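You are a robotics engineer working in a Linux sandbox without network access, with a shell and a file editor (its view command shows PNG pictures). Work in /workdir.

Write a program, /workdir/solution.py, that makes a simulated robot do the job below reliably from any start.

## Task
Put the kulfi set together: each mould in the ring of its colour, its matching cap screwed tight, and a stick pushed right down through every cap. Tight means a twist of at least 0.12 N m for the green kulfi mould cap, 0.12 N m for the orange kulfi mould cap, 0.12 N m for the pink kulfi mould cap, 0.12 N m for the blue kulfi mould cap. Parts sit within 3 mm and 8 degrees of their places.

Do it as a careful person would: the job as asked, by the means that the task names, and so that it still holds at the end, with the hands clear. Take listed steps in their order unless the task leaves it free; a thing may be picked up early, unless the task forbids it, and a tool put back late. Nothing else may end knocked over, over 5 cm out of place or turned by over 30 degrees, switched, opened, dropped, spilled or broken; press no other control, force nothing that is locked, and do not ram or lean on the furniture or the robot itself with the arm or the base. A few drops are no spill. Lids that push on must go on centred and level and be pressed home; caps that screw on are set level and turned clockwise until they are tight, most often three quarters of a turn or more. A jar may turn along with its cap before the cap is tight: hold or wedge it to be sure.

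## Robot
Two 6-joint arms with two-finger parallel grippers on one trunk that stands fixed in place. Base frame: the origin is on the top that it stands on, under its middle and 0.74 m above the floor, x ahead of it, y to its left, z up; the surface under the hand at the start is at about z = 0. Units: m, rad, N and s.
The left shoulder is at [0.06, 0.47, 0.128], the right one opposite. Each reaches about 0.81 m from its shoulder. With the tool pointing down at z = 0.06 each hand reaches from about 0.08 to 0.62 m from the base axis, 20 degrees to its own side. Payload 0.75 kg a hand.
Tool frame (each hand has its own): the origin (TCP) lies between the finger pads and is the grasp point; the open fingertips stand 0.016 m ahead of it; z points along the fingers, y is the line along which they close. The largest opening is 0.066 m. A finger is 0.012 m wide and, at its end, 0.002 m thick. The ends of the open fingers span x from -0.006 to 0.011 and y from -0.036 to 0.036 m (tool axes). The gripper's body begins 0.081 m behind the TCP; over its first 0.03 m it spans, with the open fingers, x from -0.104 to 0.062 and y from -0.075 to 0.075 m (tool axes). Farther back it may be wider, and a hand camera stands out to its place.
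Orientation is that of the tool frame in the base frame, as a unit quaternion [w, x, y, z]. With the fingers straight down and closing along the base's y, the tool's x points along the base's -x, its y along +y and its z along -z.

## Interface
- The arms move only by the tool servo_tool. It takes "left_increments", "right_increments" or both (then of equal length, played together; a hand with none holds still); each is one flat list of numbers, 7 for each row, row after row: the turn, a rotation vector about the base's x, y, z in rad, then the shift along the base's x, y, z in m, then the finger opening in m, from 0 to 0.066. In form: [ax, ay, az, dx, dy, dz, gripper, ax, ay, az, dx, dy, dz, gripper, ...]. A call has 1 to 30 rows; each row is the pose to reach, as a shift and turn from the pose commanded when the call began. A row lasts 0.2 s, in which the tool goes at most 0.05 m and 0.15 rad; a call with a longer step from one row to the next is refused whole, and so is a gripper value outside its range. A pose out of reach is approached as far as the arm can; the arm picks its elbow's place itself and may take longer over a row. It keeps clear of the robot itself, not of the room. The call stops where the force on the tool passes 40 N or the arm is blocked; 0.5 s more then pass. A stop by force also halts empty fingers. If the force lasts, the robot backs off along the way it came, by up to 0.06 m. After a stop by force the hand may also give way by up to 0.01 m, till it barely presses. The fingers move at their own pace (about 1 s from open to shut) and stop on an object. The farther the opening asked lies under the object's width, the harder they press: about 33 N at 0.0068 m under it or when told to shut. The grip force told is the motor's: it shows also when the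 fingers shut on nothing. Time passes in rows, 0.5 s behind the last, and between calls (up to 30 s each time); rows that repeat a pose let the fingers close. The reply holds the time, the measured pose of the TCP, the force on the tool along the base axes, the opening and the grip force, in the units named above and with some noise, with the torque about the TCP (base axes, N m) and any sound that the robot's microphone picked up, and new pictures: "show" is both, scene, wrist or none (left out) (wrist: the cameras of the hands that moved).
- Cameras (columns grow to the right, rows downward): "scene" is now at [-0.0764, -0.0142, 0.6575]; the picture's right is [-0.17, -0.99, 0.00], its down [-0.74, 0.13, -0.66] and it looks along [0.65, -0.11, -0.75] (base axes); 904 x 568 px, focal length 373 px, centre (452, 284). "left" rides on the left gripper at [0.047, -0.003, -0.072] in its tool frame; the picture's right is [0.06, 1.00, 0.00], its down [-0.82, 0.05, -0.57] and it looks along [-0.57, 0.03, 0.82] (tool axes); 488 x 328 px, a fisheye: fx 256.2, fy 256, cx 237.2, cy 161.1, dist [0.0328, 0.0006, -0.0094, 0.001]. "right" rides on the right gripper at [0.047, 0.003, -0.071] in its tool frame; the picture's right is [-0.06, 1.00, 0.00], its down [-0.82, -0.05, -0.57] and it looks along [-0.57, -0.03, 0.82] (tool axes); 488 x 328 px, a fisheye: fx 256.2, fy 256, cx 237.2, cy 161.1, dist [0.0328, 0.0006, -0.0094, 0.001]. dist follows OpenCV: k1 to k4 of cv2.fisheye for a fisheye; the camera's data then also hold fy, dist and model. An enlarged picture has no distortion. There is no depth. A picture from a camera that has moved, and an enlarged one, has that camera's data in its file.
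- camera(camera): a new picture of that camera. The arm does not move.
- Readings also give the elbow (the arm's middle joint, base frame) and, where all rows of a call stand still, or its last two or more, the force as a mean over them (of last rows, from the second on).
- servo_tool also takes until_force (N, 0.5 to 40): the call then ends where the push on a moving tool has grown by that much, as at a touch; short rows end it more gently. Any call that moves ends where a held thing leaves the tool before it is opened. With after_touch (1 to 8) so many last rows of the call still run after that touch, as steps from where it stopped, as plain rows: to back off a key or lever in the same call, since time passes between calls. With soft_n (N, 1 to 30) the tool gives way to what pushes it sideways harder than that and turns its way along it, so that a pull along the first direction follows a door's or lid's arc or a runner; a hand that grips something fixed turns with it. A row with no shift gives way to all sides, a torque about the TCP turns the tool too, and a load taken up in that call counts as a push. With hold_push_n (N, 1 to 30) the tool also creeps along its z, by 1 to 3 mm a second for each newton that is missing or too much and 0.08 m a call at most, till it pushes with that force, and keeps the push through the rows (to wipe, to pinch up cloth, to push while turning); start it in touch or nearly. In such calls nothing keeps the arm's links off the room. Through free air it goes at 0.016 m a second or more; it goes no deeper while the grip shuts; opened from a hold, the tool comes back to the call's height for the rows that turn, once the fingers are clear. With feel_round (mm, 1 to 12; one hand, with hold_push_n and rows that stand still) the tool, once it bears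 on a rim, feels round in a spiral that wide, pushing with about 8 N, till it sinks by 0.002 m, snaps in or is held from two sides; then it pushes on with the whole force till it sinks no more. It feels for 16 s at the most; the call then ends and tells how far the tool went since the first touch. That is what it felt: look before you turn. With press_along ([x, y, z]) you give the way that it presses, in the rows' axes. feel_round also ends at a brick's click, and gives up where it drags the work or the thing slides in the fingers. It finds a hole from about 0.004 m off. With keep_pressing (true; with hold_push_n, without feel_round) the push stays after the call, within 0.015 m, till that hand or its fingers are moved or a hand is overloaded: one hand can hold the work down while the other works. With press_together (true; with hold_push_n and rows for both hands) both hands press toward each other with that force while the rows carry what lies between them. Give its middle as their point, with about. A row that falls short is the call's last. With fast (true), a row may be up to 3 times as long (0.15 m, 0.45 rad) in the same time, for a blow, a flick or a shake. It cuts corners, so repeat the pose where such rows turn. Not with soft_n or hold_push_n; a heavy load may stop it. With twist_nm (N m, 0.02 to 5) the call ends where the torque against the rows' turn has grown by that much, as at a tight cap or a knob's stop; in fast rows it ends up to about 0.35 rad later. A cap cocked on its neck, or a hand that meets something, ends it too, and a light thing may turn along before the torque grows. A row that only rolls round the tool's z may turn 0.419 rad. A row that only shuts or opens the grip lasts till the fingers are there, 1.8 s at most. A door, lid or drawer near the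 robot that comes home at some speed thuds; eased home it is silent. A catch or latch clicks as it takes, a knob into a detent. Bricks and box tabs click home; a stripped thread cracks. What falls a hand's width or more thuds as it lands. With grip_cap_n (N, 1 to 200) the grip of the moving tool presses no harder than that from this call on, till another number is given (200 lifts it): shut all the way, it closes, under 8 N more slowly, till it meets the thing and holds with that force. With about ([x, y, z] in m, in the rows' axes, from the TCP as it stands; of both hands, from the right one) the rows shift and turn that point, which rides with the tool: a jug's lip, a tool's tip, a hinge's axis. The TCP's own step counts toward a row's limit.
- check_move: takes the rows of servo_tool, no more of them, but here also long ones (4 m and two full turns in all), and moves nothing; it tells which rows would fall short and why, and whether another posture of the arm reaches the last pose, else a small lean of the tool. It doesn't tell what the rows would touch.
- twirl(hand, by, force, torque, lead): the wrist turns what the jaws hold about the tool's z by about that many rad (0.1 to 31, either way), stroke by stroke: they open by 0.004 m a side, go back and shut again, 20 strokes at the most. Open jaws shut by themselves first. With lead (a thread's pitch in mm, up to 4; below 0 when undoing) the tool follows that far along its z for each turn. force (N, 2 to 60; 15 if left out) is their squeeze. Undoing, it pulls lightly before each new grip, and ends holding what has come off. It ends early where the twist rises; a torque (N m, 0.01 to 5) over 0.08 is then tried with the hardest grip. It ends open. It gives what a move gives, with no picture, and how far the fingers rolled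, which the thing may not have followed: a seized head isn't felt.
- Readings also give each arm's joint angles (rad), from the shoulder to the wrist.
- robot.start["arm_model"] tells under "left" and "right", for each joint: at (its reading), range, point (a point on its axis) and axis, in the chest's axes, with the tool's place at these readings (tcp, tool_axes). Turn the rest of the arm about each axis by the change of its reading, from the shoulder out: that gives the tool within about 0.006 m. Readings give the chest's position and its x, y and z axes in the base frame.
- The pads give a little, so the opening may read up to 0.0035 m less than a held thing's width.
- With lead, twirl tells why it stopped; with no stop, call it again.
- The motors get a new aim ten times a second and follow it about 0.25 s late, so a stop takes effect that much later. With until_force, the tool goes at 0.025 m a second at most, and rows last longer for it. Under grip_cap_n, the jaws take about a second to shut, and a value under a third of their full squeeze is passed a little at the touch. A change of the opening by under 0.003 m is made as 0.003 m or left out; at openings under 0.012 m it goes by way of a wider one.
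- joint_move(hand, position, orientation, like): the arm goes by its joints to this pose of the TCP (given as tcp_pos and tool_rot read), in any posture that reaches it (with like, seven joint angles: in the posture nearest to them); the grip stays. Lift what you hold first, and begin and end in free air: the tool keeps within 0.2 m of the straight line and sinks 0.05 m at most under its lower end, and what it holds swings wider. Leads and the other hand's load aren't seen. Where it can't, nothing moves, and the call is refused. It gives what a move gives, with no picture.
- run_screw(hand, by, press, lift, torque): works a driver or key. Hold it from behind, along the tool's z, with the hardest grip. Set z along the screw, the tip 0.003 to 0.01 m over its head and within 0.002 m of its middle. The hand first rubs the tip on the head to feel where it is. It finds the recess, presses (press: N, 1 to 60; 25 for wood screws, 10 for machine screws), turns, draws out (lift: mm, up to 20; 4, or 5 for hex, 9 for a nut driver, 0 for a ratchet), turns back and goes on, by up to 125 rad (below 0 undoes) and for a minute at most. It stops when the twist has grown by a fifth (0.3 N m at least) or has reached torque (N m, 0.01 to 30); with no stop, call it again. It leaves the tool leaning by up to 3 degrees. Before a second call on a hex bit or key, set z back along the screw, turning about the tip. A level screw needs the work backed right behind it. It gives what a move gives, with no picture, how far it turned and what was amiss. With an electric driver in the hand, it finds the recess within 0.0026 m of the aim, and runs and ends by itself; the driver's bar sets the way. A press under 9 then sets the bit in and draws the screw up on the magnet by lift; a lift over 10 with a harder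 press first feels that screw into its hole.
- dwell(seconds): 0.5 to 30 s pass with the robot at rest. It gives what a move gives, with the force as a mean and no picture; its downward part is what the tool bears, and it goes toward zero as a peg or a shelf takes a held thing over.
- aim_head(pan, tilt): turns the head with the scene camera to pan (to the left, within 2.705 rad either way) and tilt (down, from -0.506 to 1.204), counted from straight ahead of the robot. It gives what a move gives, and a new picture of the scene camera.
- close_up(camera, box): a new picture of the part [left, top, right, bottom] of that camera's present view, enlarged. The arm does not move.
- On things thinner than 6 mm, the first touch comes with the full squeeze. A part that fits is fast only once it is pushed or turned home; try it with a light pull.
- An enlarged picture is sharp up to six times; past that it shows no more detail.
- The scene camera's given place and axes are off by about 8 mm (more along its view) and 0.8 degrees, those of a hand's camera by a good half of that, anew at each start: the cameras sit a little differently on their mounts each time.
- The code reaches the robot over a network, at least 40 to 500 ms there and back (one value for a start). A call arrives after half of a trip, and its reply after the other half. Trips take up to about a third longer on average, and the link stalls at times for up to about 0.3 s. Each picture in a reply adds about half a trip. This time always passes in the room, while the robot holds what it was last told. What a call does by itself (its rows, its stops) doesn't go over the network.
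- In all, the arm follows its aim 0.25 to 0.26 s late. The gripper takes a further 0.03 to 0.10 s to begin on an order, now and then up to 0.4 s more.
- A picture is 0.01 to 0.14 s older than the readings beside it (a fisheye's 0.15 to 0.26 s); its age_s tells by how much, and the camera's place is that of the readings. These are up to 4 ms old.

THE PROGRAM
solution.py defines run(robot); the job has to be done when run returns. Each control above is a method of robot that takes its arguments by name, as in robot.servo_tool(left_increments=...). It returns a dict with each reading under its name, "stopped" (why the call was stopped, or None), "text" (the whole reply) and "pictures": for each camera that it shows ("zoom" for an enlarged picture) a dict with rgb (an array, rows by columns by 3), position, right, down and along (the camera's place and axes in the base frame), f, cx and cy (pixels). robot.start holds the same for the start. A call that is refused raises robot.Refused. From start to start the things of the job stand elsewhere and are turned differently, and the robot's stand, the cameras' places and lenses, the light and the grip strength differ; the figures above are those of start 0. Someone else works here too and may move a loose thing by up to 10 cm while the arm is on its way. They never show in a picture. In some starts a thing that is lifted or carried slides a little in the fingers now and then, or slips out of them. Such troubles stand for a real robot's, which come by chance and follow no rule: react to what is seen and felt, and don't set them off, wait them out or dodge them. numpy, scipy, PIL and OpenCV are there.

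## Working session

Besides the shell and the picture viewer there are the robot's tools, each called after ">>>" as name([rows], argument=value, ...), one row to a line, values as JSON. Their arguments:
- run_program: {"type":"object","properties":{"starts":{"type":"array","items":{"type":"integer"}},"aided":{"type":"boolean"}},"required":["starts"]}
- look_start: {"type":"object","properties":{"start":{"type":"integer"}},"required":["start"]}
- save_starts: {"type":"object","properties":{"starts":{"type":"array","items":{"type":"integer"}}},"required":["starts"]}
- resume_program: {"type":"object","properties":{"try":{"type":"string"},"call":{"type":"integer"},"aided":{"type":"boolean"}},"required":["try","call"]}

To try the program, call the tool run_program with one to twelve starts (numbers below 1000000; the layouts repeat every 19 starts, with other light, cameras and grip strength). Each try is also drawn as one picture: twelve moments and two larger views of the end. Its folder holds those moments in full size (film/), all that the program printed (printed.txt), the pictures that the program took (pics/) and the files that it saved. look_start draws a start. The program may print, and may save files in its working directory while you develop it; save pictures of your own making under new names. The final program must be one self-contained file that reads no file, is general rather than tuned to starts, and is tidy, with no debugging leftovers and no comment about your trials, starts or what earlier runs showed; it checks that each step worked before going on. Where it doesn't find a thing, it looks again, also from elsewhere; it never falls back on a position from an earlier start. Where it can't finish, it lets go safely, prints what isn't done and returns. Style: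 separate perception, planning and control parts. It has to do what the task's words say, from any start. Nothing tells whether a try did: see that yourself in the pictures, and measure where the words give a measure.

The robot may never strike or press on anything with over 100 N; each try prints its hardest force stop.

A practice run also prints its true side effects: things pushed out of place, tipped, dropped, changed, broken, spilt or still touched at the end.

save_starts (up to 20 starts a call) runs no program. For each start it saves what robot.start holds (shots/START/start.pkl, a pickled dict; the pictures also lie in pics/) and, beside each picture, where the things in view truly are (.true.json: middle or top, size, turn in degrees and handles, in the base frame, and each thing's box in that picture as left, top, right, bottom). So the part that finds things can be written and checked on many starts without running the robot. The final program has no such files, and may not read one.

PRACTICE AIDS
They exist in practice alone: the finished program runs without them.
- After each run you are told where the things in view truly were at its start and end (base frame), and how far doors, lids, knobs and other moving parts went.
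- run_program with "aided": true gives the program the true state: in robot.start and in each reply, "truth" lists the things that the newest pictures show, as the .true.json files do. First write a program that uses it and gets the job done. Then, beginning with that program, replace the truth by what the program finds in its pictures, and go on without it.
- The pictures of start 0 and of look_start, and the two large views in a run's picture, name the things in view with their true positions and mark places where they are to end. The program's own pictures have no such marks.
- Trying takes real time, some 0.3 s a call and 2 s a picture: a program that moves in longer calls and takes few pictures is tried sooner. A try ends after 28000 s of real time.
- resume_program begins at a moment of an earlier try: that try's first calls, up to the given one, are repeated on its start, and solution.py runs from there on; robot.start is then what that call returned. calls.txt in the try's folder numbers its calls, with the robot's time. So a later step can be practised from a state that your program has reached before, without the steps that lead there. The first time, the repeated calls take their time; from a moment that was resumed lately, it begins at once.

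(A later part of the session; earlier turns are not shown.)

```bash
cd /workdir && cat src/30_find.py src/35_calibrate.py
```

```text
# ======================================================================================
# Perception: finding the things
# ======================================================================================


def sample(view, image, points, order=0):
    """The picture's values at these points of the room (nan outside it)."""
    return map_coordinates(image, np.moveaxis(view.project(points), -1, 0)[::-1], float, order, cval=np.nan)


def level_grid(xs, ys):
    return np.stack(np.meshgrid(xs, ys, [0.0]), -1).reshape(-1, 1, 3)


def patches(view, mask, level, least, most):
    """The connected patches over the table whose area (m^2, at that level) is in range."""
    count, labels, stats, middles = cv2.connectedComponentsWithStats(mask)
    for i in range(1, count):
        point = view.on_level(middles[i], level)
        area = stats[i, cv2.CC_STAT_AREA] * (length(point - view.pose.p) / view.focal[0]) ** 2
        if least < area < most and on_table(point):
            yield middles[i], labels == i


def find_stand(view):
    """The middle of the stand's top, with x along its rings, or None."""
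    masks = {c: view.mask(c) for c in COLOURS}
    spots = [(c, view.on_level(middle, STAND_TOP)) for c in COLOURS
             for middle, _ in patches(view, masks[c], STAND_TOP, 4e-4, 8e-3)]
    paint, margin = rim_points([(0.0286, 0, 0.0286, 0)], 12), rim_points([(0.039, 0, 0.039, 0)], 12)
    ranked = []
    for (c0, p0), (c1, p1) in itertools.combinations(spots, 2):
        pitch = ring_offset(c1)[0] - ring_offset(c0)[0]
        if c0 != c1 and abs(length(p1 - p0) - pitch) < 0.02:
            R = yawed(heading(p1 - p0))
            guess = Pose((p0 + p1 - R @ (ring_offset(c0) + ring_offset(c1))) / 2, R)
            score = sum(np.nansum(sample(view, masks[c], guess @ (paint + ring_offset(c))))
                        - np.nansum(sample(view, masks[c], guess @ (margin + ring_offset(c)))) for c in COLOURS)
            ranked.append((score, guess))
    ranked.sort(key=lambda entry: -entry[0])
    fits = [Fit(view, stand_parts(), guess, spread(0.02, 0.004, 0.01, 0.1), 0.015) for _, guess in ranked[:3]]
    best = max(fits, key=lambda fit: fit.support, default=None)
    if not best or best.support < 0.3:
        return None
    return Pose(view.on_level(view.project(best.pose.p), STAND_TOP), yawed(heading(best.pose.R[:, 0])))


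def hidden(view, colour):
    """Where the robot or a thing of another colour is in the way."""
    dark = view.hsv[..., 2] < 0.45 * np.median(view.hsv[::8, ::8, 2])
    return (dark | (view.hsv[..., 1] > 0.3)) & (view.mask(colour) == 0)


def likeness(view, thing, patch):
    """How well a thing's silhouette matches a patch; what other things hide counts for little."""
    silhouette = view.silhouette(thing.solid, thing.pose) > 0
    missing = silhouette & ~patch
    excused = 0.6 * np.count_nonzero(missing & hidden(view, thing.colour))
    return np.count_nonzero(patch & silhouette) / (np.count_nonzero(patch | silhouette) - excused)


def refit(view, thing, loose, gate, pivot=None, axes=None):
    """The thing as it is seen near where it is expected, and the length of outline matched.

    Unless other axes are given, those of `loose` are level, with x along the line of sight.
    """
    pivot = Pose(UP * (BULK[thing.kind] if pivot is None else pivot))
    axes = yawed(heading(thing.middle - view.pose.p)) if axes is None else axes
    fit = Fit(view, [Part(thing.colour, thing.solid, pivot.inverse())], thing.pose @ pivot, loose, gate, axes)
    return thing.at(fit.pose @ pivot.inverse()), fit.support


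def filling(view, thing):
    """The share of a thing's silhouette that has its colour, where nothing else is in the way."""
    silhouette = view.silhouette(thing.solid, thing.pose) > 0
    shown = np.count_nonzero(silhouette & (view.mask(thing.colour) > 0))
    return shown / max(np.count_nonzero(silhouette & ~hidden(view, thing.colour)), 1)


def second_guesses(view, thing, loose, gate, pivot, axes):
    """Fits that allow for more: a standing stick may only lean sideways, but a mould may have swung any way."""
    if thing.kind == "stick" and axes is None and not thing.lying:
        yield refit(view, thing, np.maximum(loose, [0, 0, 0, 0.03, 0, 0]), gate)
    else:
        yield refit(view, thing, 3 * loose, 2 * gate, pivot, axes)
    if thing.kind == "mould":
        middle = Pose(UP * BULK["mould"])
        for tilt, way in itertools.product((0.7, 1.4), np.arange(6) * math.pi / 3):
            swung = thing.pose @ middle @ Pose(R=yawed(way + tilt, tilt, -way - tilt)) @ middle.inverse()
            yield refit(view, thing.at(swung), spread(0.03, 0.03, 0.5, 0.5), 0.03)


def confirm(view, thing, loose, gate, pivot=None, axes=None):
    """The pose in which a thing is seen near where it is expected, or None if it isn't there."""
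    seen, support = refit(view, thing, loose, gate, pivot, axes)
    fits = [(1.3 * support, seen)] if support > 0.025 and filling(view, seen) > 0.65 else []
    if not fits or support < 0.11:
        fits += [(support, seen) for seen, support in second_guesses(view, thing, loose, gate, pivot, axes)
                 if support > 0.04 and filling(view, seen) > 0.85]
    return max(fits, key=lambda fit: fit[0])[1].pose if fits else None


def confirm_ring(view, stand, colour):
    """How far from its expected place a ring of the stand is seen, or None if it isn't there."""
    guess = stand @ Pose(ring_offset(colour))
    fit = Fit(view, stand_parts(ring_offset(colour)), guess, spread(0.01, 0.002, 1e-4, 0.01), 0.008)
    paint = fit.pose @ rim_points([(0.0286, 0, 0.0286, 0)], 24)
    shown, covered = (np.nansum(sample(view, image, paint)) for image in (view.mask(colour), hidden(view, colour) * 1))
    return fit.pose.p - guess.p if fit.support > 0.045 and shown > 0.8 * (view.shows(paint).sum() - covered) else None


def find_opening(view, guess, radius, within=0.009):
    """The middle of a level, round opening near a guess (a lit rim round a hollow), or None."""
    steps = np.arange(-within, within, 0.0002)
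    middles, circle = guess + level_grid(steps, steps), rim_points([(1, 0, 1, 0)])[:24]
    brightness, scores = view.rgb.mean(2), []
    for size in radius + np.array([-0.0004, 0, 0.0004]):
        rim, hollow = (sample(view, brightness, middles + circle * (size + way * 0.0007), 1) for way in (1, -1))
        scores.append(np.nansum(np.tanh(2 * (rim - hollow) / (rim + hollow + 0.02)), axis=1) / len(circle))
    scores = np.max(scores, 0)
    return middles[scores.argmax(), 0] if scores.max() > 0.22 else None


def find_stick_ends(view, stick):
    """The pose of a held stick from where its two ends are seen, or None.

    The hand's camera looks almost along the stick, so its sides alone say little about its tip.
    """
    eye, radius, span = view.pose.p, STICK[0][0], STICK_LENGTH
    first = unit(stick.pose.p - eye)
    second = unit(stick.pose.axis - (stick.pose.axis @ first) * first)
    reach = angle(first, stick.pose @ (UP * span) - eye)
    angles = np.arange(-0.12, reach + 0.25, 0.0005)
    rays = np.outer(np.cos(angles), first) + np.outer(np.sin(angles), second)
    colours = np.stack([sample(view, view.rgb[..., k], eye + rays, 1) for k in range(3)], -1) + 0.004
    tints = colours / colours.sum(1, keepdims=True)
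    off = np.linalg.norm(tints - np.nanmedian(tints[(angles > 0.15 * reach) & (angles < 0.6 * reach)], 0), axis=1)
    evidence = np.cumsum(np.nan_to_num(np.maximum(0.095 - off, -0.05), nan=-0.05))
    last = np.argmax(evidence - np.minimum.accumulate(evidence))
    ends = []
    for index, inward, guess in ((evidence[:last + 1].argmin(), 1, 0), (last, -1, span)):
        sight = stick.pose @ (UP * guess) - eye
        bearing = angles[index] + inward * radius * abs(unit(sight) @ stick.pose.axis) / length(sight)
        ends.append(first * math.cos(bearing) + second * math.sin(bearing))
    across = np.cross(np.cross(first, second), stick.pose.axis)
    top = ends[1] * ((stick.pose.p - eye) @ across) / (ends[1] @ across)
    aside = length(np.cross(top, ends[0]))
    tip = ends[0] * (top @ ends[0] + math.sqrt(max(span ** 2 - aside ** 2, 0)))
    pose = Pose(eye + tip, swing(stick.pose.axis, top - tip) @ stick.pose.R)
    return pose if length(pose.p - stick.pose.p) < 0.025 else None


def resting_spread(thing):
    """How a thing that rests on the table may differ from a guess."""
    if thing.lying:
        return spread(0.015, 0.001, 0.04, 0.3)
    return spread(0.006 if thing.kind == "stick" else 0.015, 0.001, 0.004)


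def short_of_top(view, thing):
    """The guess to fit from: a fit draws a standing stick's outline out to its top, but not back to it."""
    if thing.kind != "stick" or thing.lying:
        return thing
    return thing.at(thing.pose + unit((view.pose.p - thing.middle) * LEVEL) * 0.007)


def unexplained(view, colour, known):
    """The mask of a colour, less the silhouettes of the known things."""
    mask = view.mask(colour)
    for thing in known:
        if thing.colour == colour:
            mask = mask & (1 - cv2.dilate(view.silhouette(thing.solid, thing.pose), np.ones((5, 5), np.uint8)))
    return mask


def find_loose(view, colour, known, stand):
    """The mould and the cap of a colour, if they rest on the table or on top of the stand."""
    found = {}
    for middle, patch in patches(view, unexplained(view, colour, known), 0.02, 6e-4, 8e-3):
        on_stand = np.all(np.abs(stand.inverse() @ view.on_level(middle, STAND_TOP))[:2] < STAND_HALF_SIDES)
        readings = []
        for kind in ("mould", "cap"):
            rests = [Thing(kind, colour, pose + UP * STAND_TOP * on_stand) for pose in resting_poses(kind)]
            usual, *others = [r.at(r.pose + (view.on_level(middle, r.middle[2]) - r.middle)) for r in rests]
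            for guess in [usual] + sorted(others, key=lambda other: -likeness(view, other, patch))[:2]:
                thing = refit(view, guess, resting_spread(guess), 0.012)[0]
                readings.append((likeness(view, thing, patch) - 0.04 * (guess is not usual), thing))
        score, thing = max(readings, key=lambda entry: entry[0])
        if score > max(0.62, found.get(thing.kind, (0,))[0]):
            found[thing.kind] = score, thing
    return [thing for _, thing in found.values()]


def long_axis(points):
    """The pose of the smallest rectangle round points on the table, x along it, and its sides."""
    corners = cv2.boxPoints(cv2.minAreaRect(np.float32(points[:, :2])))
    short, long = sorted(np.diff(corners[:3], axis=0), key=length)
    return Pose([*corners.mean(0), 0], yawed(heading(long))), length(long), length(short)


def find_block(view):
    """The middle of the footprint of the brown block that holds the sticks, or None."""
    hue, saturation, _ = np.moveaxis(view.hsv, -1, 0)
    brown = ((np.abs(hue - 22) < 9) & (saturation > 0.33) & (saturation < 0.66)).astype(np.uint8)
    brown = cv2.morphologyEx(brown, cv2.MORPH_OPEN, np.ones((3, 3), np.uint8))
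    brown = cv2.morphologyEx(brown, cv2.MORPH_CLOSE, np.ones((7, 7), np.uint8))
    for middle, patch in patches(view, brown, 0.02, 0.003, 0.02):
        filled = cv2.fillConvexPoly(0 * brown, cv2.convexHull(cv2.findNonZero(patch.astype(np.uint8))), 1)
        steps = np.arange(-0.11, 0.11, 0.002)
        feet = view.on_level(middle, 0.02) * LEVEL + level_grid(steps, steps)
        feet = feet[np.all(sample(view, filled, feet + np.outer([0.002, 0.034], UP)) == 1, axis=1), 0]
        if len(feet) > 500 and not (patch[[0, -1]].any() or patch[:, [0, -1]].any()):
            place, *sides = long_axis(feet)
            if np.allclose(sides, BLOCK_SIDES, rtol=0.2):
                return place
    return None


def find_standing_sticks(view, block):
    """The sticks that stand in the block."""
    wood = cv2.dilate(view.mask("wood"), np.ones((3, 3), np.uint8))
    feet = block @ level_grid(np.arange(-0.08, 0.08, 0.002), np.arange(-0.024, 0.025, 0.002))

    def share(heights):
        return np.nan_to_num(sample(view, wood, feet + np.outer(heights, UP))).mean(1)

    score = share(np.linspace(0.04, 0.147, 24)) + 0.5 * share(np.linspace(0.135, 0.149, 6))
    score -= 0.7 * share(np.linspace(0.155, 0.17, 6)) + 0.2 * share(np.linspace(0.015, 0.03, 6))
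    sticks = []
    while score.max() > 0.95 and len(sticks) < len(COLOURS):
        foot = feet[score.argmax(), 0]
        guess = short_of_top(view, Thing("stick", "wood", Pose(foot + UP * (STICK_TOP - STICK_LENGTH))))
        sticks.append(refit(view, guess, spread(0.008, 0.0005, 0.02), 0.006, pivot=0)[0])
        sight = unit((foot - view.pose.p) * LEVEL)
        score[np.abs(np.cross(sight, feet[:, 0] - foot)[:, 2]) < 0.012] = 0
    return sticks


def find_lying_sticks(view, known):
    """The sticks that lie on the table."""
    sticks = []
    for _, patch in patches(view, unexplained(view, "wood", known), 0.003, 2.5e-4, 2e-3):
        place, long, short = long_axis(view.on_level(np.argwhere(patch)[:, ::-1], 0.003))
        if 0.6 * STICK_LENGTH < long < 1.15 * STICK_LENGTH and short < 0.014:
            sticks.append(Thing("stick", "wood", place @ resting_poses("stick")[0]))
    return sticks


def find_stick_top(view, hole):
    """How far above the hole of a cap the wood of a stick reaches."""
    heights, side = np.arange(0.008, STICK_LENGTH, 0.001), unit(np.cross(UP, hole - view.pose.p))
    fan = hole + heights[:, None, None] * (UP + np.outer(np.linspace(-0.09, 0.09, 7), side))
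    wood = np.nan_to_num(sample(view, view.mask("wood"), fan)).max(1)
    return heights[np.cumsum(wood - 0.5).argmax()]


def find_stack(view, colour, mould, cap):
    """For each kind of part that a ring holds, its shift from its home as it is seen; None if unclear.

    `mould` and `cap` are the home poses at that ring.
    """
    mouth, hole, home = mould @ (UP * MOUTH), cap @ (UP * BOSS_TOP), np.zeros(3)
    if np.nanmean(sample(view, view.mask(colour), mouth + rim_points([(0.012, 0, 0.016, 0)]))) < 0.6:
        return {}
    stick = find_stick_top(view, hole)
    if stick > 0.025:
        return {"mould": home, "cap": home, "stick": UP * max(stick - 0.003 - (STICK_LENGTH - STICK_DEPTH), 0)}
    seen = find_opening(view, mouth, MOUTH_HOLE)
    if seen is not None:
        return {"mould": seen - mouth}
    seen = find_opening(view, hole, BOSS_HOLE)
    return None if seen is None else {"mould": home, "cap": seen - hole}


def find_leaflet(view, stand):
    """The middle of the leaflet's footprint, with x pointing away from its reader."""
    light = cv2.blur(view.rgb.min(2), (3, 3))
    corners = stand @ (np.array(list(itertools.product((-0.18, 0.18), (-0.06, 0.06), (-STAND_TOP, 0)))))
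    cv2.fillConvexPoly(light, cv2.convexHull(np.int32(view.project(corners))), float("nan"))
    slope = np.array([LEAFLET_FOOT, 0, LEAFLET_HEIGHT])
    foot = np.outer(np.linspace(-0.48, 0.48, 20) * LEAFLET_WIDTH, Y) - X * LEAFLET_FOOT
    side = np.outer(np.linspace(0.03, 0.8, 10), slope) - X * LEAFLET_FOOT
    inner, outer = ([foot + slope * 0.03 * s] + [side + Y * k * (LEAFLET_WIDTH / 2 - 0.008 * s) for k in (-1, 1)]
                    for s in (1, -1))
    grid = level_grid(np.arange(0.3, 0.8, 0.008), np.arange(-0.4, 0.4, 0.008))
    best = (-np.inf, None)
    for yaw in np.radians(np.arange(-30, 31, 3)):
        inside, outside = (sample(view, light, grid + np.concatenate(p) @ yawed(yaw).T) for p in (inner, outer))
        score = np.nansum(np.clip((inside - outside) / (inside + outside + 1e-6), -0.2, 0.2), axis=1)
        if score.max() > best[0]:
            best = score.max(), Pose(grid[score.argmax(), 0], yawed(yaw))
    return best[1] if best[0] > 2.5 else None


def find_fingertips(views):
    """Pixels of the outer corners of the two open fingertips, from views of one hand's camera.

    The fingers are what stays dark while the background changes.
    """
    value = cv2.resize(np.max([v.hsv[..., 2] for v in views], 0), None, fx=4, fy=4, interpolation=cv2.INTER_CUBIC)
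    height, width = value.shape
    corners = []
    for side, left in ((-1, 0), (1, width // 2)):
        half = value[:, left:left + width // 2]
        dark, light = np.percentile(half[height // 6:2 * height // 3], [12, 50])
        _, labels, stats, _ = cv2.connectedComponentsWithStats((half < dark + 0.4 * (light - dark)).astype(np.uint8))
        rows, columns = np.nonzero(labels == 1 + stats[1:, cv2.CC_STAT_AREA].argmax())
        forward = -side * 0.5 * columns - 0.87 * rows
        tip = forward > forward.max() - 2
        corners.append((np.array([columns[tip].mean() + left, rows[tip].mean()]) + 0.5) / 4 - 0.5)
    return np.array(corners)


class Sighting:
    """The stand as one camera saw it; `joints` are the readings of that camera's arm."""

    def __init__(self, camera, view, fit, joints=None):
        self.camera, self.joints, self.stand = camera, joints, view.pose.inverse() @ fit.pose
        covariance = np.linalg.inv(fit.information + np.eye(6) * 100) + np.diag(np.repeat([0.0003, 0.002], 3) ** 2)
        self.weight = np.linalg.inv(np.linalg.cholesky(covariance))


def calibrate(sightings, stand, scene_camera, hands):
    """Joint offsets and camera mounts that make all sightings agree on one level stand.

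    `hands` gives for each arm its kinematics, its camera's stated mount and the rays (in the
    camera's axes) to its fingertips. Returns the stand, the correction of the scene camera
    and, for each arm, its joint offsets and its camera's mount.
    """
    def unpack(x):
        arms = {name: (x[9 + 12 * i:15 + 12 * i], mount.nudged(x[15 + 12 * i:21 + 12 * i]))
                for i, (name, (_, mount, _)) in enumerate(hands.items())}
        return stand.nudged(np.r_[x[:2], 0, 0, 0, x[2]]), Pose().nudged(x[3:9]), arms

    def residuals(x):
        level_stand, scene_mount, arms = unpack(x)
        out = [x / usual]
        for seen in sightings:
            if seen.camera == "scene":
                eye = scene_camera @ scene_mount
            else:
                offsets, mount = arms[seen.camera]
                eye = hands[seen.camera][0].pose(seen.joints + offsets) @ mount
            out.append(seen.weight @ level_stand.step_to(eye @ seen.stand))
        for name, (_, _, rays) in hands.items():
            out.append(np.cross(arms[name][1].inverse() @ FINGER_CORNERS, rays).ravel() / 0.0003)
        return np.concatenate(out)

    joint_usual = [0.02, 0.008, 0.008, 0.05, 0.025, 0.04]
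    usual = np.r_[0.1, 0.1, 0.3, [0.008] * 3, [0.01] * 3, np.tile(joint_usual + [0.005] * 3 + [0.005] * 3, len(hands))]
    rough = least_squares(residuals, 0 * usual, x_scale=usual)
    return unpack(least_squares(residuals, rough.x, x_scale=usual, loss="cauchy", f_scale=3).x)
```

```bash
cd /workdir && cat src/40_kinematics.py
```

```text
# ======================================================================================
# Planning: the arms and the room
# ======================================================================================

OPEN = 0.066
SHOULDER = np.eye(6)[1]
FINGERTIP = 0.016
FINGER_CORNERS = np.array([[0.0075, -0.0336, FINGERTIP], [0.0075, 0.0336, FINGERTIP]])


class Kinematics:
    """One arm's waist, shoulder, elbow, forearm roll, wrist pitch and wrist roll."""

    UPPER_ARM, CROOK, FOREARM, HAND = math.hypot(0.0595, 0.3), math.atan2(0.0595, 0.3), 0.3, 0.2
    LOW = np.array([-2.9, -1.7, 0.48, -2.8, 0.2, -2.86])
    HIGH = np.array([2.9, 1.17, 2.95, 2.8, 2.08, 2.86])
    # The corners of the gripper's rail, and the room round the shoulder that they have to keep out of.
    RAIL = np.array([(x, y, -0.085) for x in (-0.025, 0.035) for y in (-0.075, 0.075)])
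    BASE_AHEAD, BASE_ABOVE = 0.125, 0.08

    def __init__(self, side):
        self.side, self.shoulder = side, np.array([0.06, 0.47 * side, 0.128])

    def links(self, q):
        """The elbow, the wrist and the pose of the tool."""
        elbow = self.shoulder + yawed(q[0], q[1] + self.CROOK)[:, 2] * self.UPPER_ARM
        forearm = yawed(q[0], q[1] + q[2])
        wrist = elbow + forearm[:, 2] * self.FOREARM
        R = forearm @ yawed(*q[3:])
        return elbow, wrist, Pose(wrist + R[:, 2] * self.HAND, R)

    def pose(self, q):
        return self.links(q)[2]

    def joints(self, pose):
        wrist = pose.p - pose.axis * self.HAND - self.shoulder
        a, b = self.UPPER_ARM, self.FOREARM
        bend = math.acos(np.clip((wrist @ wrist - a * a - b * b) / (2 * a * b), -1, 1))
        waist = heading(wrist)
        upper = angle(wrist, UP) - math.atan2(b * math.sin(bend), a + b * math.cos(bend))
        M = yawed(waist, upper + bend).T @ pose.R
        return np.array([waist, upper - self.CROOK, bend + self.CROOK, math.atan2(M[1, 2], M[0, 2]),
                         angle(M[:, 2], UP), math.atan2(M[2, 1], -M[2, 0])])

    def solve(self, pose):
        """The joints for a pose, or None if it isn't comfortably within reach."""
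        q = self.joints(pose)
        ahead, _, height = ((pose @ self.RAIL - self.shoulder) @ yawed(q[0])).T
        clear_of_base = np.all((ahead > self.BASE_AHEAD) | (height > self.BASE_ABOVE))
        return q if clear_of_base and np.all((q >= self.LOW) & (q <= self.HIGH)) else None

    def distance(self, point):
        return length((point - self.shoulder) * LEVEL)

    def outward(self, point):
        return unit((point - self.shoulder) * LEVEL)

    def facing(self, point, lean=0.0, roll=0.0):
        """The tool at a point, pointing down and leaning away from the shoulder."""
        return Pose(point, yawed(heading(self.outward(point)), math.pi - lean, roll))

    def leaned(self, pose, pivot):
        """The pose, leaned outward about a point no more than it takes to reach it."""
        sideways = np.cross(self.outward(pivot), UP)
        for lean in np.radians(np.arange(0, 40, 0.5)):
            R = turn(sideways * lean)
            tilted = Pose(pivot + R @ (pose.p - pivot), R @ pose.R)
            q = self.joints(tilted)
            if q[2] >= self.LOW[2] and q[4] <= self.HIGH[4]:
                return tilted
        raise Setback("a place is out of reach")

    def jacobian(self, q, point):
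        """How a point that rides with the tool moves with each joint."""
        return np.stack([(self.pose(q + 1e-5 * d) @ point - self.pose(q) @ point) / 1e-5 for d in np.eye(6)], 1)

    def rest(self):
        return self.joints(self.facing(np.array([0.29, 0.43 * self.side, 0.3]), 0.2))


# Bodies are rows of balls: x, y, z and radius.
HAND_BODY = np.array([(x, y, -0.094, 0.02) for x in (-0.016, 0.016) for y in (-0.058, -0.03, 0, 0.03, 0.058)]
                     + [(0.047, 0, -0.082, 0.019), (-0.06, 0, -0.115, 0.025), (-0.092, 0, -0.112, 0.03),
                        (-0.095, 0, -0.135, 0.03), (0, 0, -0.135, 0.042), (0, 0, -0.19, 0.04)])


def finger_balls(opening):
    return np.array([(0.0025 + sx * (0.004 + 0.13 * s), sy * (opening / 2 + 0.002 + 0.25 * s),
                      FINGERTIP - 0.003 - s, 0.003 + 0.25 * s)
                     for s in (0, 0.008, 0.018, 0.03, 0.045, 0.062) for sx in (-1, 1) for sy in (-1, 1)])


def solid_balls(solid):
    return np.array([(0, 0, h0 + (h1 - h0) * f, r0 + (r1 - r0) * f) for r0, h0, r1, h1 in solid
                     for f in np.linspace(0, 1, 2 + int((h1 - h0) / 0.015))])


def placed(pose, balls):
    return np.c_[pose @ balls[:, :3], balls[:, 3]]


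def hand_balls(opening, load=None):
    """The hand in tool axes; `load` is a Thing whose pose is given in those axes."""
    carried = [placed(load.pose, solid_balls(load.solid))] if load else []
    return np.concatenate([HAND_BODY, finger_balls(opening)] + carried)


def lowest(balls):
    return (balls[:, 2] - balls[:, 3]).min()


def arm_balls(kinematics, q, hand):
    elbow, wrist, tool = kinematics.links(q)
    crook = kinematics.shoulder + yawed(q[0], q[1])[:, 2] * kinematics.UPPER_ARM * math.cos(kinematics.CROOK)
    return np.concatenate([placed(tool, hand), np.c_[[*np.linspace(wrist, elbow, 6)[1:], crook], np.full(6, 0.04)]])


def separation(a, b):
    return (np.linalg.norm(a[:, None, :3] - b[None, :, :3], axis=-1) - a[:, None, 3] - b[None, :, 3]).min()


class Obstacles:
    """Boxes with rounded upright edges, each as (pose, half sizes, rounding)."""

    def __init__(self, shapes):
        self.p = np.array([pose.p for pose, _, _ in shapes])
        self.R = np.array([pose.R for pose, _, _ in shapes])
        self.half = np.array([half for _, half, _ in shapes])[:, None]
        self.rounding = np.array([rounding for _, _, rounding in shapes])[:, None]

    def clearance(self, balls):
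        out = np.abs((balls[None, :, :3] - self.p[:, None]) @ self.R) - self.half
        aside = np.linalg.norm(np.maximum(out[..., :2], 0), axis=-1) - self.rounding
        apart = np.hypot(np.maximum(aside, 0), np.maximum(out[..., 2], 0))
        return (apart + np.minimum(np.maximum(aside, out[..., 2]), 0) - balls[:, 3]).min()


def pillar(pose, radius, bottom, top):
    return pose @ Pose(UP * (bottom + top) / 2), (0, 0, (top - bottom) / 2), radius


class World:
    """What is known of the table: the stand, the leaflet, the stick block and the parts.

    `fitted` holds the parts that were put into the set, by kind and ring; `done` names those
    of them that were checked to be home. `missed` are the tool's poses in grasps that failed.
    """

    def __init__(self):
        self.stand = self.origin = self.leaflet = self.block = None
        self.loose, self.fitted, self.done, self.missed = [], {}, set(), []

    def ring(self, colour):
        return self.stand @ ring_offset(colour)

    def home(self, kind, colour):
        """The pose of a part in the finished set."""
        return Pose(self.ring(colour) + UP * (HOME_HEIGHT[kind] - STAND_TOP))

    def move_stand(self, pose):
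        """Note where the stand is now; what is fitted in it has gone along."""
        if not self.origin or length(pose.p - self.stand.p) > 0.05:
            self.origin = pose
        for thing in self.fitted.values():
            thing.pose = pose @ self.stand.inverse() @ thing.pose
        self.stand = pose

    def is_mirage(self, eye, thing):
        """Whether what looks like a part is a drawing on the leaflet or a bit of the stick block."""
        if self.leaflet:
            x, y, z = np.abs(self.leaflet.inverse() @ np.linspace(thing.middle, eye, 200)).T
            if np.any((y < LEAFLET_WIDTH / 2) & (x / LEAFLET_FOOT + z / LEAFLET_HEIGHT < 1)):
                return True
        on_block = self.block and np.all(np.abs(self.block.inverse() @ thing.middle)[:2] < (0.085, 0.035))
        return bool(on_block) and thing.kind != "stick"

    def add(self, thing):
        """Note a loose part, unless it is known already or all of its kind are accounted for."""
        alike = [other for other in [*self.loose, *self.fitted.values()] if other.serves(thing.kind, thing.colour)]
        known = any(length(other.middle - thing.middle) < 0.02 for other in alike)
        if not known and len(alike) < (len(COLOURS) if thing.kind == "stick" else 1):
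            self.loose.append(thing)

    def note_stack(self, colour, kinds):
        """Note which parts a ring holds."""
        for kind in KINDS:
            if kind in kinds:
                part = Thing(kind, "wood" if kind == "stick" else colour, self.home(kind, colour))
                self.fitted.setdefault((kind, colour), part)
            else:
                self.fitted.pop((kind, colour), None)
                self.done.discard((kind, colour))

    def has_failed_twice(self, tool):
        return sum(length(tool.p - miss.p) < 0.02 and angle(tool.axis, miss.axis) < 0.1 for miss in self.missed) > 1

    def without(self, thing):
        rest = copy.copy(self)
        rest.loose = [other for other in self.loose if other is not thing]
        return rest

    def obstacles(self, without=(), stand=True, table=False, balls=()):
        shapes = [pillar(Pose(), 0.055, 0, 0.06), pillar(Pose(-X * 0.01), 0.035, 0, 0.7),
                  (Pose([0.3, TABLE[1, 1] + 0.1, 0.5]), (1, 0.1, 1), 0)]
        shapes += [pillar(Pose(ball[:3]), ball[3], -ball[3], ball[3]) for ball in balls]
        for side in (-1, 1):
            base = Pose([0.06, 0.47 * side, 0])
            shapes += [pillar(base, 0.11, 0, 0.015), pillar(base, 0.075, 0, 0.17)]
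        if table:
            shapes.append((Pose(-UP), (2, 2, 1), 0))
        if stand and self.stand:
            shapes += [(self.stand + -UP * STAND_TOP / 2, (*STAND_HALF_SIDES, STAND_TOP / 2), 0),
                       (self.stand + -UP * (STAND_TOP - 0.003), (0.176, 0.056, 0.003), 0)]
        if self.leaflet:
            slope = np.array([LEAFLET_FOOT, 0, LEAFLET_HEIGHT])
            for way in (0, math.pi):
                face = self.leaflet @ Pose(R=yawed(way)) @ along(slope / 2 - X * LEAFLET_FOOT, slope)
                shapes.append((face, (0.015, LEAFLET_WIDTH / 2 + 0.005, length(slope) / 2), 0))
        if self.block:
            shapes.append((self.block + UP * 0.018, (0.077, 0.027, 0.018), 0))
        for thing in [*self.loose, *self.fitted.values()]:
            if thing not in without:
                shapes += [pillar(thing.pose, max(r0, r1), h0, h1) for r0, h0, r1, h1 in thing.solid]
        return Obstacles(shapes)


# All joints move at once or, for a detour, these move before the others.
LEADING_JOINTS = [(0, 0, 0, 0, 0, 0), (1, 1, 1, 0, 0, 0), (0, 0, 0, 1, 1, 1), (1, 0, 0, 0, 0, 0), (0, 1, 1, 1, 1, 1)]


def plan_route(kinematics, obstacles, start, goal, hand):
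    """Joint waypoints from start to goal that rise over whatever is in the way, or go round it."""
    ends = [(kinematics.pose(q).p, obstacles.clearance(arm_balls(kinematics, q, hand))) for q in (start, goal)]

    def slack(q):
        here = kinematics.pose(q).p
        needed = min([0.04] + [clear - 0.004 + 0.25 * length(here - end) for end, clear in ends])
        return obstacles.clearance(arm_balls(kinematics, q, hand)) - needed

    def raised(q, height):
        """Lifted by the shoulder, and by the elbow once the upper arm would lean far back."""
        tool = kinematics.pose(q)
        rise, lever = max(height - lowest(placed(tool, hand)), 0), kinematics.distance(tool.p)
        shoulder = min(rise / lever, 0.7, max(q[1] + 0.2, 0))
        elbow = min((rise - shoulder * lever) / kinematics.FOREARM, 0.7) if shoulder < 0.7 else 0
        lifted = q + [0, -shoulder, -elbow, 0, elbow * math.cos(q[3]), 0]
        return np.clip(lifted, np.minimum(q, kinematics.LOW), np.maximum(q, kinematics.HIGH))

    best = (-np.inf, None)
    for leading, height in itertools.product(LEADING_JOINTS, (0, 0.16, 0.2, 0.25, 0.31, 0.37)):
        up, over = raised(start, height), raised(goal, height)
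        detour = [np.where(leading, over, up)] if any(leading) else []
        corners = [start, up, *detour, over, goal]
        if all(kinematics.solve(kinematics.pose(q)) is not None for q in detour):
            worst = min(slack(q) for a, b in zip(corners, corners[1:])
                        for q in np.linspace(a, b, 2 + int(np.abs(b - a) @ [20, 20, 12, 8, 8, 5])))
            best = max(best, (worst - 0.005 * len(detour), corners[1:]), key=lambda entry: entry[0])
        if best[0] >= -0.005 * len(detour):
            break
    return best[1]
```

```bash
cd /workdir && cat src/50_plans.py
```

```text
# ======================================================================================
# Planning: where to look, grasp, hand over and put down
# ======================================================================================

# The fingers' opening before the grasp and on the part, their squeeze, how far off the hand first
# looks at the part, how far above its home it has to be to pass into it, and the room left to others.
Handling = namedtuple("Handling", "opening width force standoff entry margin", defaults=[0.006])
HANDLING = {"mould": Handling(OPEN, 0.043, 18, 0.095, 0.07), "cap": Handling(OPEN, 0.051, 18, 0.07, 0.02),
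            "stick": Handling(0.026, 0.005, 40, 0.055, 0.095)}
# Spots by which a hemmed-in part can be taken: how far along it, how deep in the fingers, how thick.
Spot = namedtuple("Spot", "height depth width")
SPOTS = {"mould": [Spot(0.02, 0.008, 0.026), Spot(0.057, 0.008, 0.044), Spot(0.09, 0.008, 0.043)],
         "cap": [Spot(0.0175, 0.0135, 0.013), Spot(0.008, 0.012, 0.05)],
         "stick": [Spot(height, 0.014, 0.005) for height in (0.012, 0.04, 0.0725, 0.105, 0.133)]}
LIFT, GRAZE, SCREWING_REACH, ROLL_LIMIT = 0.045, 0.002, 0.558, 2.8
LEANS = np.radians([0, 10, -10, 17, -17, 24, -24, 32, -32, 45, -45])
STICK_TIP_IN_SIGHT = (-0.03, 0.048)
MEETING = np.array([0.24, 0, 0.32])
Reach = namedtuple("Reach", "cost tool")


def plan_calibration(kinematics, world):
    """Joint poses, varied in lean and roll, from which the hand's camera sees the rings."""
    rings = sorted((world.ring(c) for c in COLOURS), key=kinematics.distance)
    target, obstacles, poses = (rings[0] + 2 * rings[1]) / 3, world.obstacles(), []
    for roll, least_lean in ((-2.7, 0), (-1.4, 0.7), (0, 0), (1.4, 0.5), (2.7, 0.3)):
        for lean, distance in itertools.product(np.arange(least_lean, 1.2, 0.1), (0.13, 0.16, 0.19, 0.22)):
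            q = kinematics.solve(kinematics.facing(target, lean, roll) @ Pose([0.01, 0, -distance]))
            if q is not None and obstacles.clearance(arm_balls(kinematics, q, hand_balls(OPEN))) > 0.04:
                poses.append(q)
                break
    return poses


def plan_look(kinematics, point, roll, sight):
    """The least leaning pose of the tool that has a point at `sight` in its axes."""
    for lean in np.radians(np.arange(0, 70, 2)):
        tool = kinematics.facing(point, lean, roll) @ Pose(-np.array(sight))
        if kinematics.solve(tool) is not None:
            return tool
    raise Setback("a place is too far off to look at")


def usual_spot(kind, lean):
    from_top = math.cos(lean) > 0.6
    height, depth = {"mould": ((0.057, 0), (0.087, 0)), "cap": ((0.006, 0.011), (0.0085, 0.011)),
                     "stick": ((0.0725, 0.014), (0.125, 0.008))}[kind][from_top]
    return Spot(height, depth, HANDLING[kind].width)


def handling_at(kind, spot):
    """How to take a part by an unusual spot: with the fingers barely open and close to other things."""
    return HANDLING[kind]._replace(opening=spot.width + 0.013, width=spot.width, margin=0.002) if spot else HANDLING[kind]


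def held(thing, lean, spot=None):
    """The part as it sits in the hand (tool axes); at lean 0 the tool points straight at its top."""
    height, depth, _ = spot or usual_spot(thing.kind, lean)
    pad = Pose([0.001 if thing.kind == "cap" else 0.0025, 0, depth], yawed(0, math.pi + lean))
    return thing.at(pad @ Pose(-UP * height))


def held_height(load):
    """How far along a held part the tool's origin lies."""
    return load.pose.inverse().p[2]


def held_from_top(load):
    return load.pose.axis[2] < -0.6


def backed(tool, distance):
    return tool + -distance * tool.axis


def above_table(tool, opening):
    """The tool, raised if its fingers would press into the table."""
    return tool + UP * max(-GRAZE - lowest(placed(tool, finger_balls(opening))), 0)


def aligned(tool, load, pose):
    """The tool, turned and shifted as little as it takes to have the held part at a pose."""
    R = swing(tool.R @ load.pose.axis, pose.axis) @ tool.R
    return Pose(pose.p - R @ load.pose.p, R)


def tool_poses(pose, load, count):
    """Poses of the tool, all round the part's axis, that have the held part at this pose."""
    upright = along(pose.p, pose.axis)
    return [upright @ Pose(R=yawed(spin)) @ load.pose.inverse() for spin in np.arange(count) * 2 * math.pi / count]


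def strain(q):
    """How awkward a posture is."""
    near_limit = np.maximum(0.15 - np.minimum(q - Kinematics.LOW, Kinematics.HIGH - q), 0)
    return 0.15 * abs(q[5]) + 0.6 * abs(q[3]) + 6 * near_limit.sum()


def plan_reach(kinematics, obstacles, pose, load, rise, rivals=(), spot=None):
    """The best Reach for having a held part at a pose, or None.

    The hand also has to be able to back off from there, and to rise by so much. `rivals` are
    places of things like it, which its camera had better not see in one line with the part.
    """
    handling, best = handling_at(load.kind, spot), None
    hand = hand_balls(handling.opening)
    for tool in tool_poses(pose, load, 36):
        joints = [kinematics.solve(tool)]
        if joints[0] is None or lowest(placed(tool, hand)) < -GRAZE or lowest(placed(tool, HAND_BODY)) < 0.012:
            continue
        joints += [kinematics.solve(backed(tool, handling.standoff)), kinematics.solve(tool + UP * rise)]
        if all(q is not None and abs(q[5] - joints[0][5]) < 1 for q in joints):
            clear = min(obstacles.clearance(arm_balls(kinematics, q, hand)) for q in joints)
            cost = max(strain(q) for q in joints) + 100 * max(0.025 - clear, 0)
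            cost += 200 * sum(max(0.018 - abs((rival - tool.p) @ tool.R[:, 1]), 0) for rival in rivals)
            if clear > handling.margin and (best is None or cost < best.cost):
                best = Reach(cost, tool)
    return best


def plan_fitting(kinematics, world, load, colour):
    """The best Reach for putting a held part into the set at a ring, or None."""
    home, slant = world.home(load.kind, colour), angle(load.pose.axis, -UP)
    if load.kind == "cap":
        is_nearer_arm = kinematics.side * home.p[1] >= 0
        in_reach = kinematics.distance(home.p) < SCREWING_REACH + (0.025 if is_nearer_arm else 0.006)
        possible = in_reach and slant < 0.1 and held_height(load) < CAP_TOP + 0.012
        return Reach(10 * kinematics.distance(home.p), kinematics.facing(home.p)) if possible else None
    if slant > 0.85 or (load.kind == "stick" and not STICK_TIP_IN_SIGHT[0] < load.pose.p[0] < STICK_TIP_IN_SIGHT[1]):
        return None
    there = [thing for (_, ring), thing in world.fitted.items() if ring == colour]
    reach = plan_reach(kinematics, world.obstacles(there), home, load, HANDLING[load.kind].entry + 0.005)
    return reach and Reach(reach.cost + 4 * slant, reach.tool)


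def plan_taking(kinematics, world, thing, colour):
    """The cost of the best way for a hand to hold a part so as to fit it, and that hold; or None."""
    options = []
    for lean in LEANS[np.abs(LEANS) < 0.6]:
        reach = plan_fitting(kinematics, world, held(thing, lean), colour)
        if reach:
            options.append((reach.cost, held(thing, lean)))
    return min(options, key=lambda option: option[0], default=None)


def grasps(kinematics, world, thing, spot=None):
    """The ways for a hand to take a resting part: (Reach, hold), least leaning first."""
    obstacles = world.obstacles([thing])
    rivals = [other.middle for other in world.loose if other is not thing and other.colour == thing.colour == "wood"]
    square = math.pi / 2 * round(angle(thing.pose.axis, UP) / (math.pi / 2))
    for lean in LEANS[np.abs(LEANS) < (0.35 if thing.kind == "stick" else 0.8)]:
        for way in (1, -1) if thing.lying else (1,):
            load = held(thing, way * (square + lean), spot)
            reach = plan_reach(kinematics, obstacles, thing.pose, load, LIFT, rivals, spot)
            if reach and not world.has_failed_twice(reach.tool):
                yield Reach(reach.cost + 3 * abs(lean), reach.tool), load


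def plan_regrip(kinematics, world, stick):
    """The best Reach for taking hold of a stick that stands in a cap."""
    reach = min((reach for reach, _ in grasps(kinematics, world, stick)), key=lambda reach: reach.cost, default=None)
    if not reach:
        raise Setback("a stick that stands too high is out of reach")
    return reach


Pick = namedtuple("Pick", "cost arm tool spot", defaults=[None])


def can_hand_over(load):
    """Whether the top of a held part is free for the other hand; either end of a stick will do."""
    return load.kind == "stick" or not held_from_top(load)


def plan_pick(arms, world, thing, colour):
    """The best Pick from which a part gets to its ring, at once or by a handover; or None."""
    picks = []
    for arm, other in (arms, arms[::-1]):
        taking = plan_taking(other.kinematics, world, thing, colour)
        for reach, load in grasps(arm.kinematics, world, thing):
            fitting = plan_fitting(arm.kinematics, world, load, colour)
            if fitting:
                picks.append(Pick(reach.cost + fitting.cost, arm, reach.tool))
            elif taking and can_hand_over(load):
                picks.append(Pick(reach.cost + taking[0] + 4, arm, reach.tool))
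    return min(picks, key=lambda pick: pick.cost, default=None)


def free_places(world, thing):
    """Clear places on the table between the arms, the roomiest and most central first."""
    obstacles, places = world.obstacles([thing]), []
    for x, y in itertools.product(np.arange(0.06, 0.45, 0.02), np.arange(-0.26, 0.27, 0.02)):
        room = obstacles.clearance(np.array([[x, y, 0.03, 0.026], [x, y, 0.11, 0.05]]))
        if room > 0.015:
            places.append((abs(y) + 0.3 * x - 3 * min(room, 0.06), np.array([x, y, 0])))
    return [place for _, place in sorted(places, key=lambda entry: entry[0])]


def plan_relay(arms, arm, world, thing, loads, colour):
    """A hold, and the pose in which to put the part down, so that it gets on to its ring; or None."""
    obstacles, best = world.obstacles([thing]), (np.inf, None)
    for tried, place in enumerate(free_places(world, thing)[:50]):
        options = ((plan_reach(arm.kinematics, obstacles, rest + place, load, LIFT), load, rest + place) for load in loads
                   for rest in resting_poses(thing.kind)[:4] if abs(rest.axis[2] + load.pose.axis[2]) < 0.65)
        reach, load, rest = next((option for option in options if option[0]), (None,) * 3)
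        onward = reach and plan_pick(arms, world.without(thing), thing.at(rest), colour)
        if onward:
            cost = reach.cost + onward.cost + 2 * (load is not loads[0]) + 0.1 * tried
            best = min(best, (cost, (load, rest)), key=lambda entry: entry[0])
        if best[1] and tried >= 4:
            break
    return best[1]


def plan_relay_pick(arms, world, thing, colour):
    """A Pick from which a part gets to its ring by being put down on the way, or None."""
    for arm in sorted(arms, key=lambda arm: arm.kinematics.distance(thing.middle)):
        ways = sorted(grasps(arm.kinematics, world, thing), key=lambda way: way[0].cost)
        plan = ways and plan_relay(arms, arm, world, thing, [load for _, load in ways], colour)
        if plan:
            return next(Pick(reach.cost, arm, reach.tool) for reach, load in ways if load is plan[0])
    return None


def plan_tight_pick(arms, world, thing, _):
    """A Pick that gets a hemmed-in part out by any spot that the fingers can get at, or None."""
    spots = [spot for spot in SPOTS[thing.kind]
             if thing.lying or (spot.height - BULK[thing.kind]) * thing.pose.axis[2] >= 0]
    picks = [Pick(reach.cost, arm, reach.tool, spot) for arm, spot in itertools.product(arms, spots)
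             for reach, _ in grasps(arm.kinematics, world, thing, spot)]
    return min(picks, key=lambda pick: pick.cost, default=None)


def plan_letting_go(kinematics, world, hand):
    """A pose of the tool that has the hand and its load just above a clear place, or None."""
    obstacles = world.obstacles()
    for place, lean in itertools.product(free_places(world, None), (0.5, 0)):
        tool = kinematics.facing(place, lean)
        tool = tool + UP * (0.015 - lowest(placed(tool, hand)))
        joints = [kinematics.solve(pose) for pose in (tool, tool + UP * LIFT, backed(tool, 0.1))]
        if all(q is not None and obstacles.clearance(arm_balls(kinematics, q, hand)) > 0.01 for q in joints):
            return tool
    return None


def plan_search(kinematics, world):
    """Joint poses from which the hand's camera sees what the head may not: behind the stand first."""
    obstacles = world.obstacles(table=True)
    behind = world.stand.p * LEVEL + X * 0.08 + Y * 0.1 * kinematics.side
    for x, y in (behind[:2] * [1, kinematics.side], (0.55, 0.3), (0.45, 0.5), (0.25, 0.25), (0.1, 0.15)):
        for lean in np.arange(0, 1, 0.1):
            q = kinematics.solve(kinematics.facing(np.array([x, y * kinematics.side, 0]), lean) @ Pose([0.1, 0, -0.27]))
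            if q is not None and obstacles.clearance(arm_balls(kinematics, q, hand_balls(OPEN))) > 0.04:
                yield q
                break


def plan_drag(arms, world):
    """A ring and a pull on it that bring all rings within reach for screwing; or None.

    The stand stays close to where it was found and clear of the other things.
    """
    offsets = np.array([ring_offset(colour) for colour in COLOURS])
    outline = np.array([(x, y, -0.04, 0.012) for x in np.linspace(-0.17, 0.17, 18) for y in (-0.05, 0.05)])

    def excess(stand):
        return max(min(arm.kinematics.distance(ring) for arm in arms) for ring in stand @ offsets) - SCREWING_REACH

    if excess(world.stand) < 0.004:
        return None
    around, best = world.obstacles(world.fitted.values(), stand=False), (20 * excess(world.stand), None)
    empty = [colour for colour in COLOURS if ("mould", colour) not in world.fitted]
    for colour, way in itertools.product(empty, np.radians(np.arange(0, 360, 10))):
        stand, step = world.stand, yawed(way)[:, 0] * 0.004
        for count in range(1, 20):
            lever = stand.R @ ring_offset(colour)
            spin = np.cross(lever, step) / (STAND_GYRATION ** 2 + lever @ lever)
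            stand = stand.nudged(np.r_[step - np.cross(spin, lever), spin])
            moved = world.origin.step_to(stand)
            if length(moved[:3]) > 0.04 or abs(moved[5]) > 0.38 or around.clearance(placed(stand, outline)) < 0.002:
                break
            cost = 20 * max(excess(stand) + 0.004, 0) + length(moved[:3]) + 0.1 * abs(moved[5])
            best = min(best, (cost, (colour, step * count)), key=lambda entry: entry[0])
    return best[1]


def plan_handover(giver, taker, world, given, taken):
    """Poses of the two tools at which one hand can take a part from the other, or None."""
    obstacles, handling, best = world.obstacles(table=True), HANDLING[given.kind], (np.inf, None)

    def postures(kinematics, pose, load, opening):
        for tool in tool_poses(pose, load, 24):
            near, far = kinematics.solve(tool), kinematics.solve(backed(tool, handling.standoff))
            if near is not None and far is not None and np.abs(near - far).max() < 0.8 and min(near[4], far[4]) > 0.35:
                balls, backed_off = (arm_balls(kinematics, q, hand_balls(opening)) for q in (near, far))
                if min(obstacles.clearance(balls), obstacles.clearance(backed_off)) > 0.035:
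                    yield strain(near), tool, balls

    for tilt in np.radians([0, 20, -20, 45, -45]):
        axis = Y * taker.side * math.cos(tilt) + UP * math.sin(tilt)
        pose = along(MEETING - axis * BULK[given.kind], axis)
        for gives, takes in itertools.product(postures(giver, pose, given, handling.opening),
                                              list(postures(taker, pose, taken, handling.opening))):
            apart = separation(gives[2], takes[2])
            cost = gives[0] + takes[0] + 200 * max(0.035 - apart, 0)
            if apart > 0.008 and cost < best[0]:
                best = cost, (gives[1], takes[1])
    return best[1]
```

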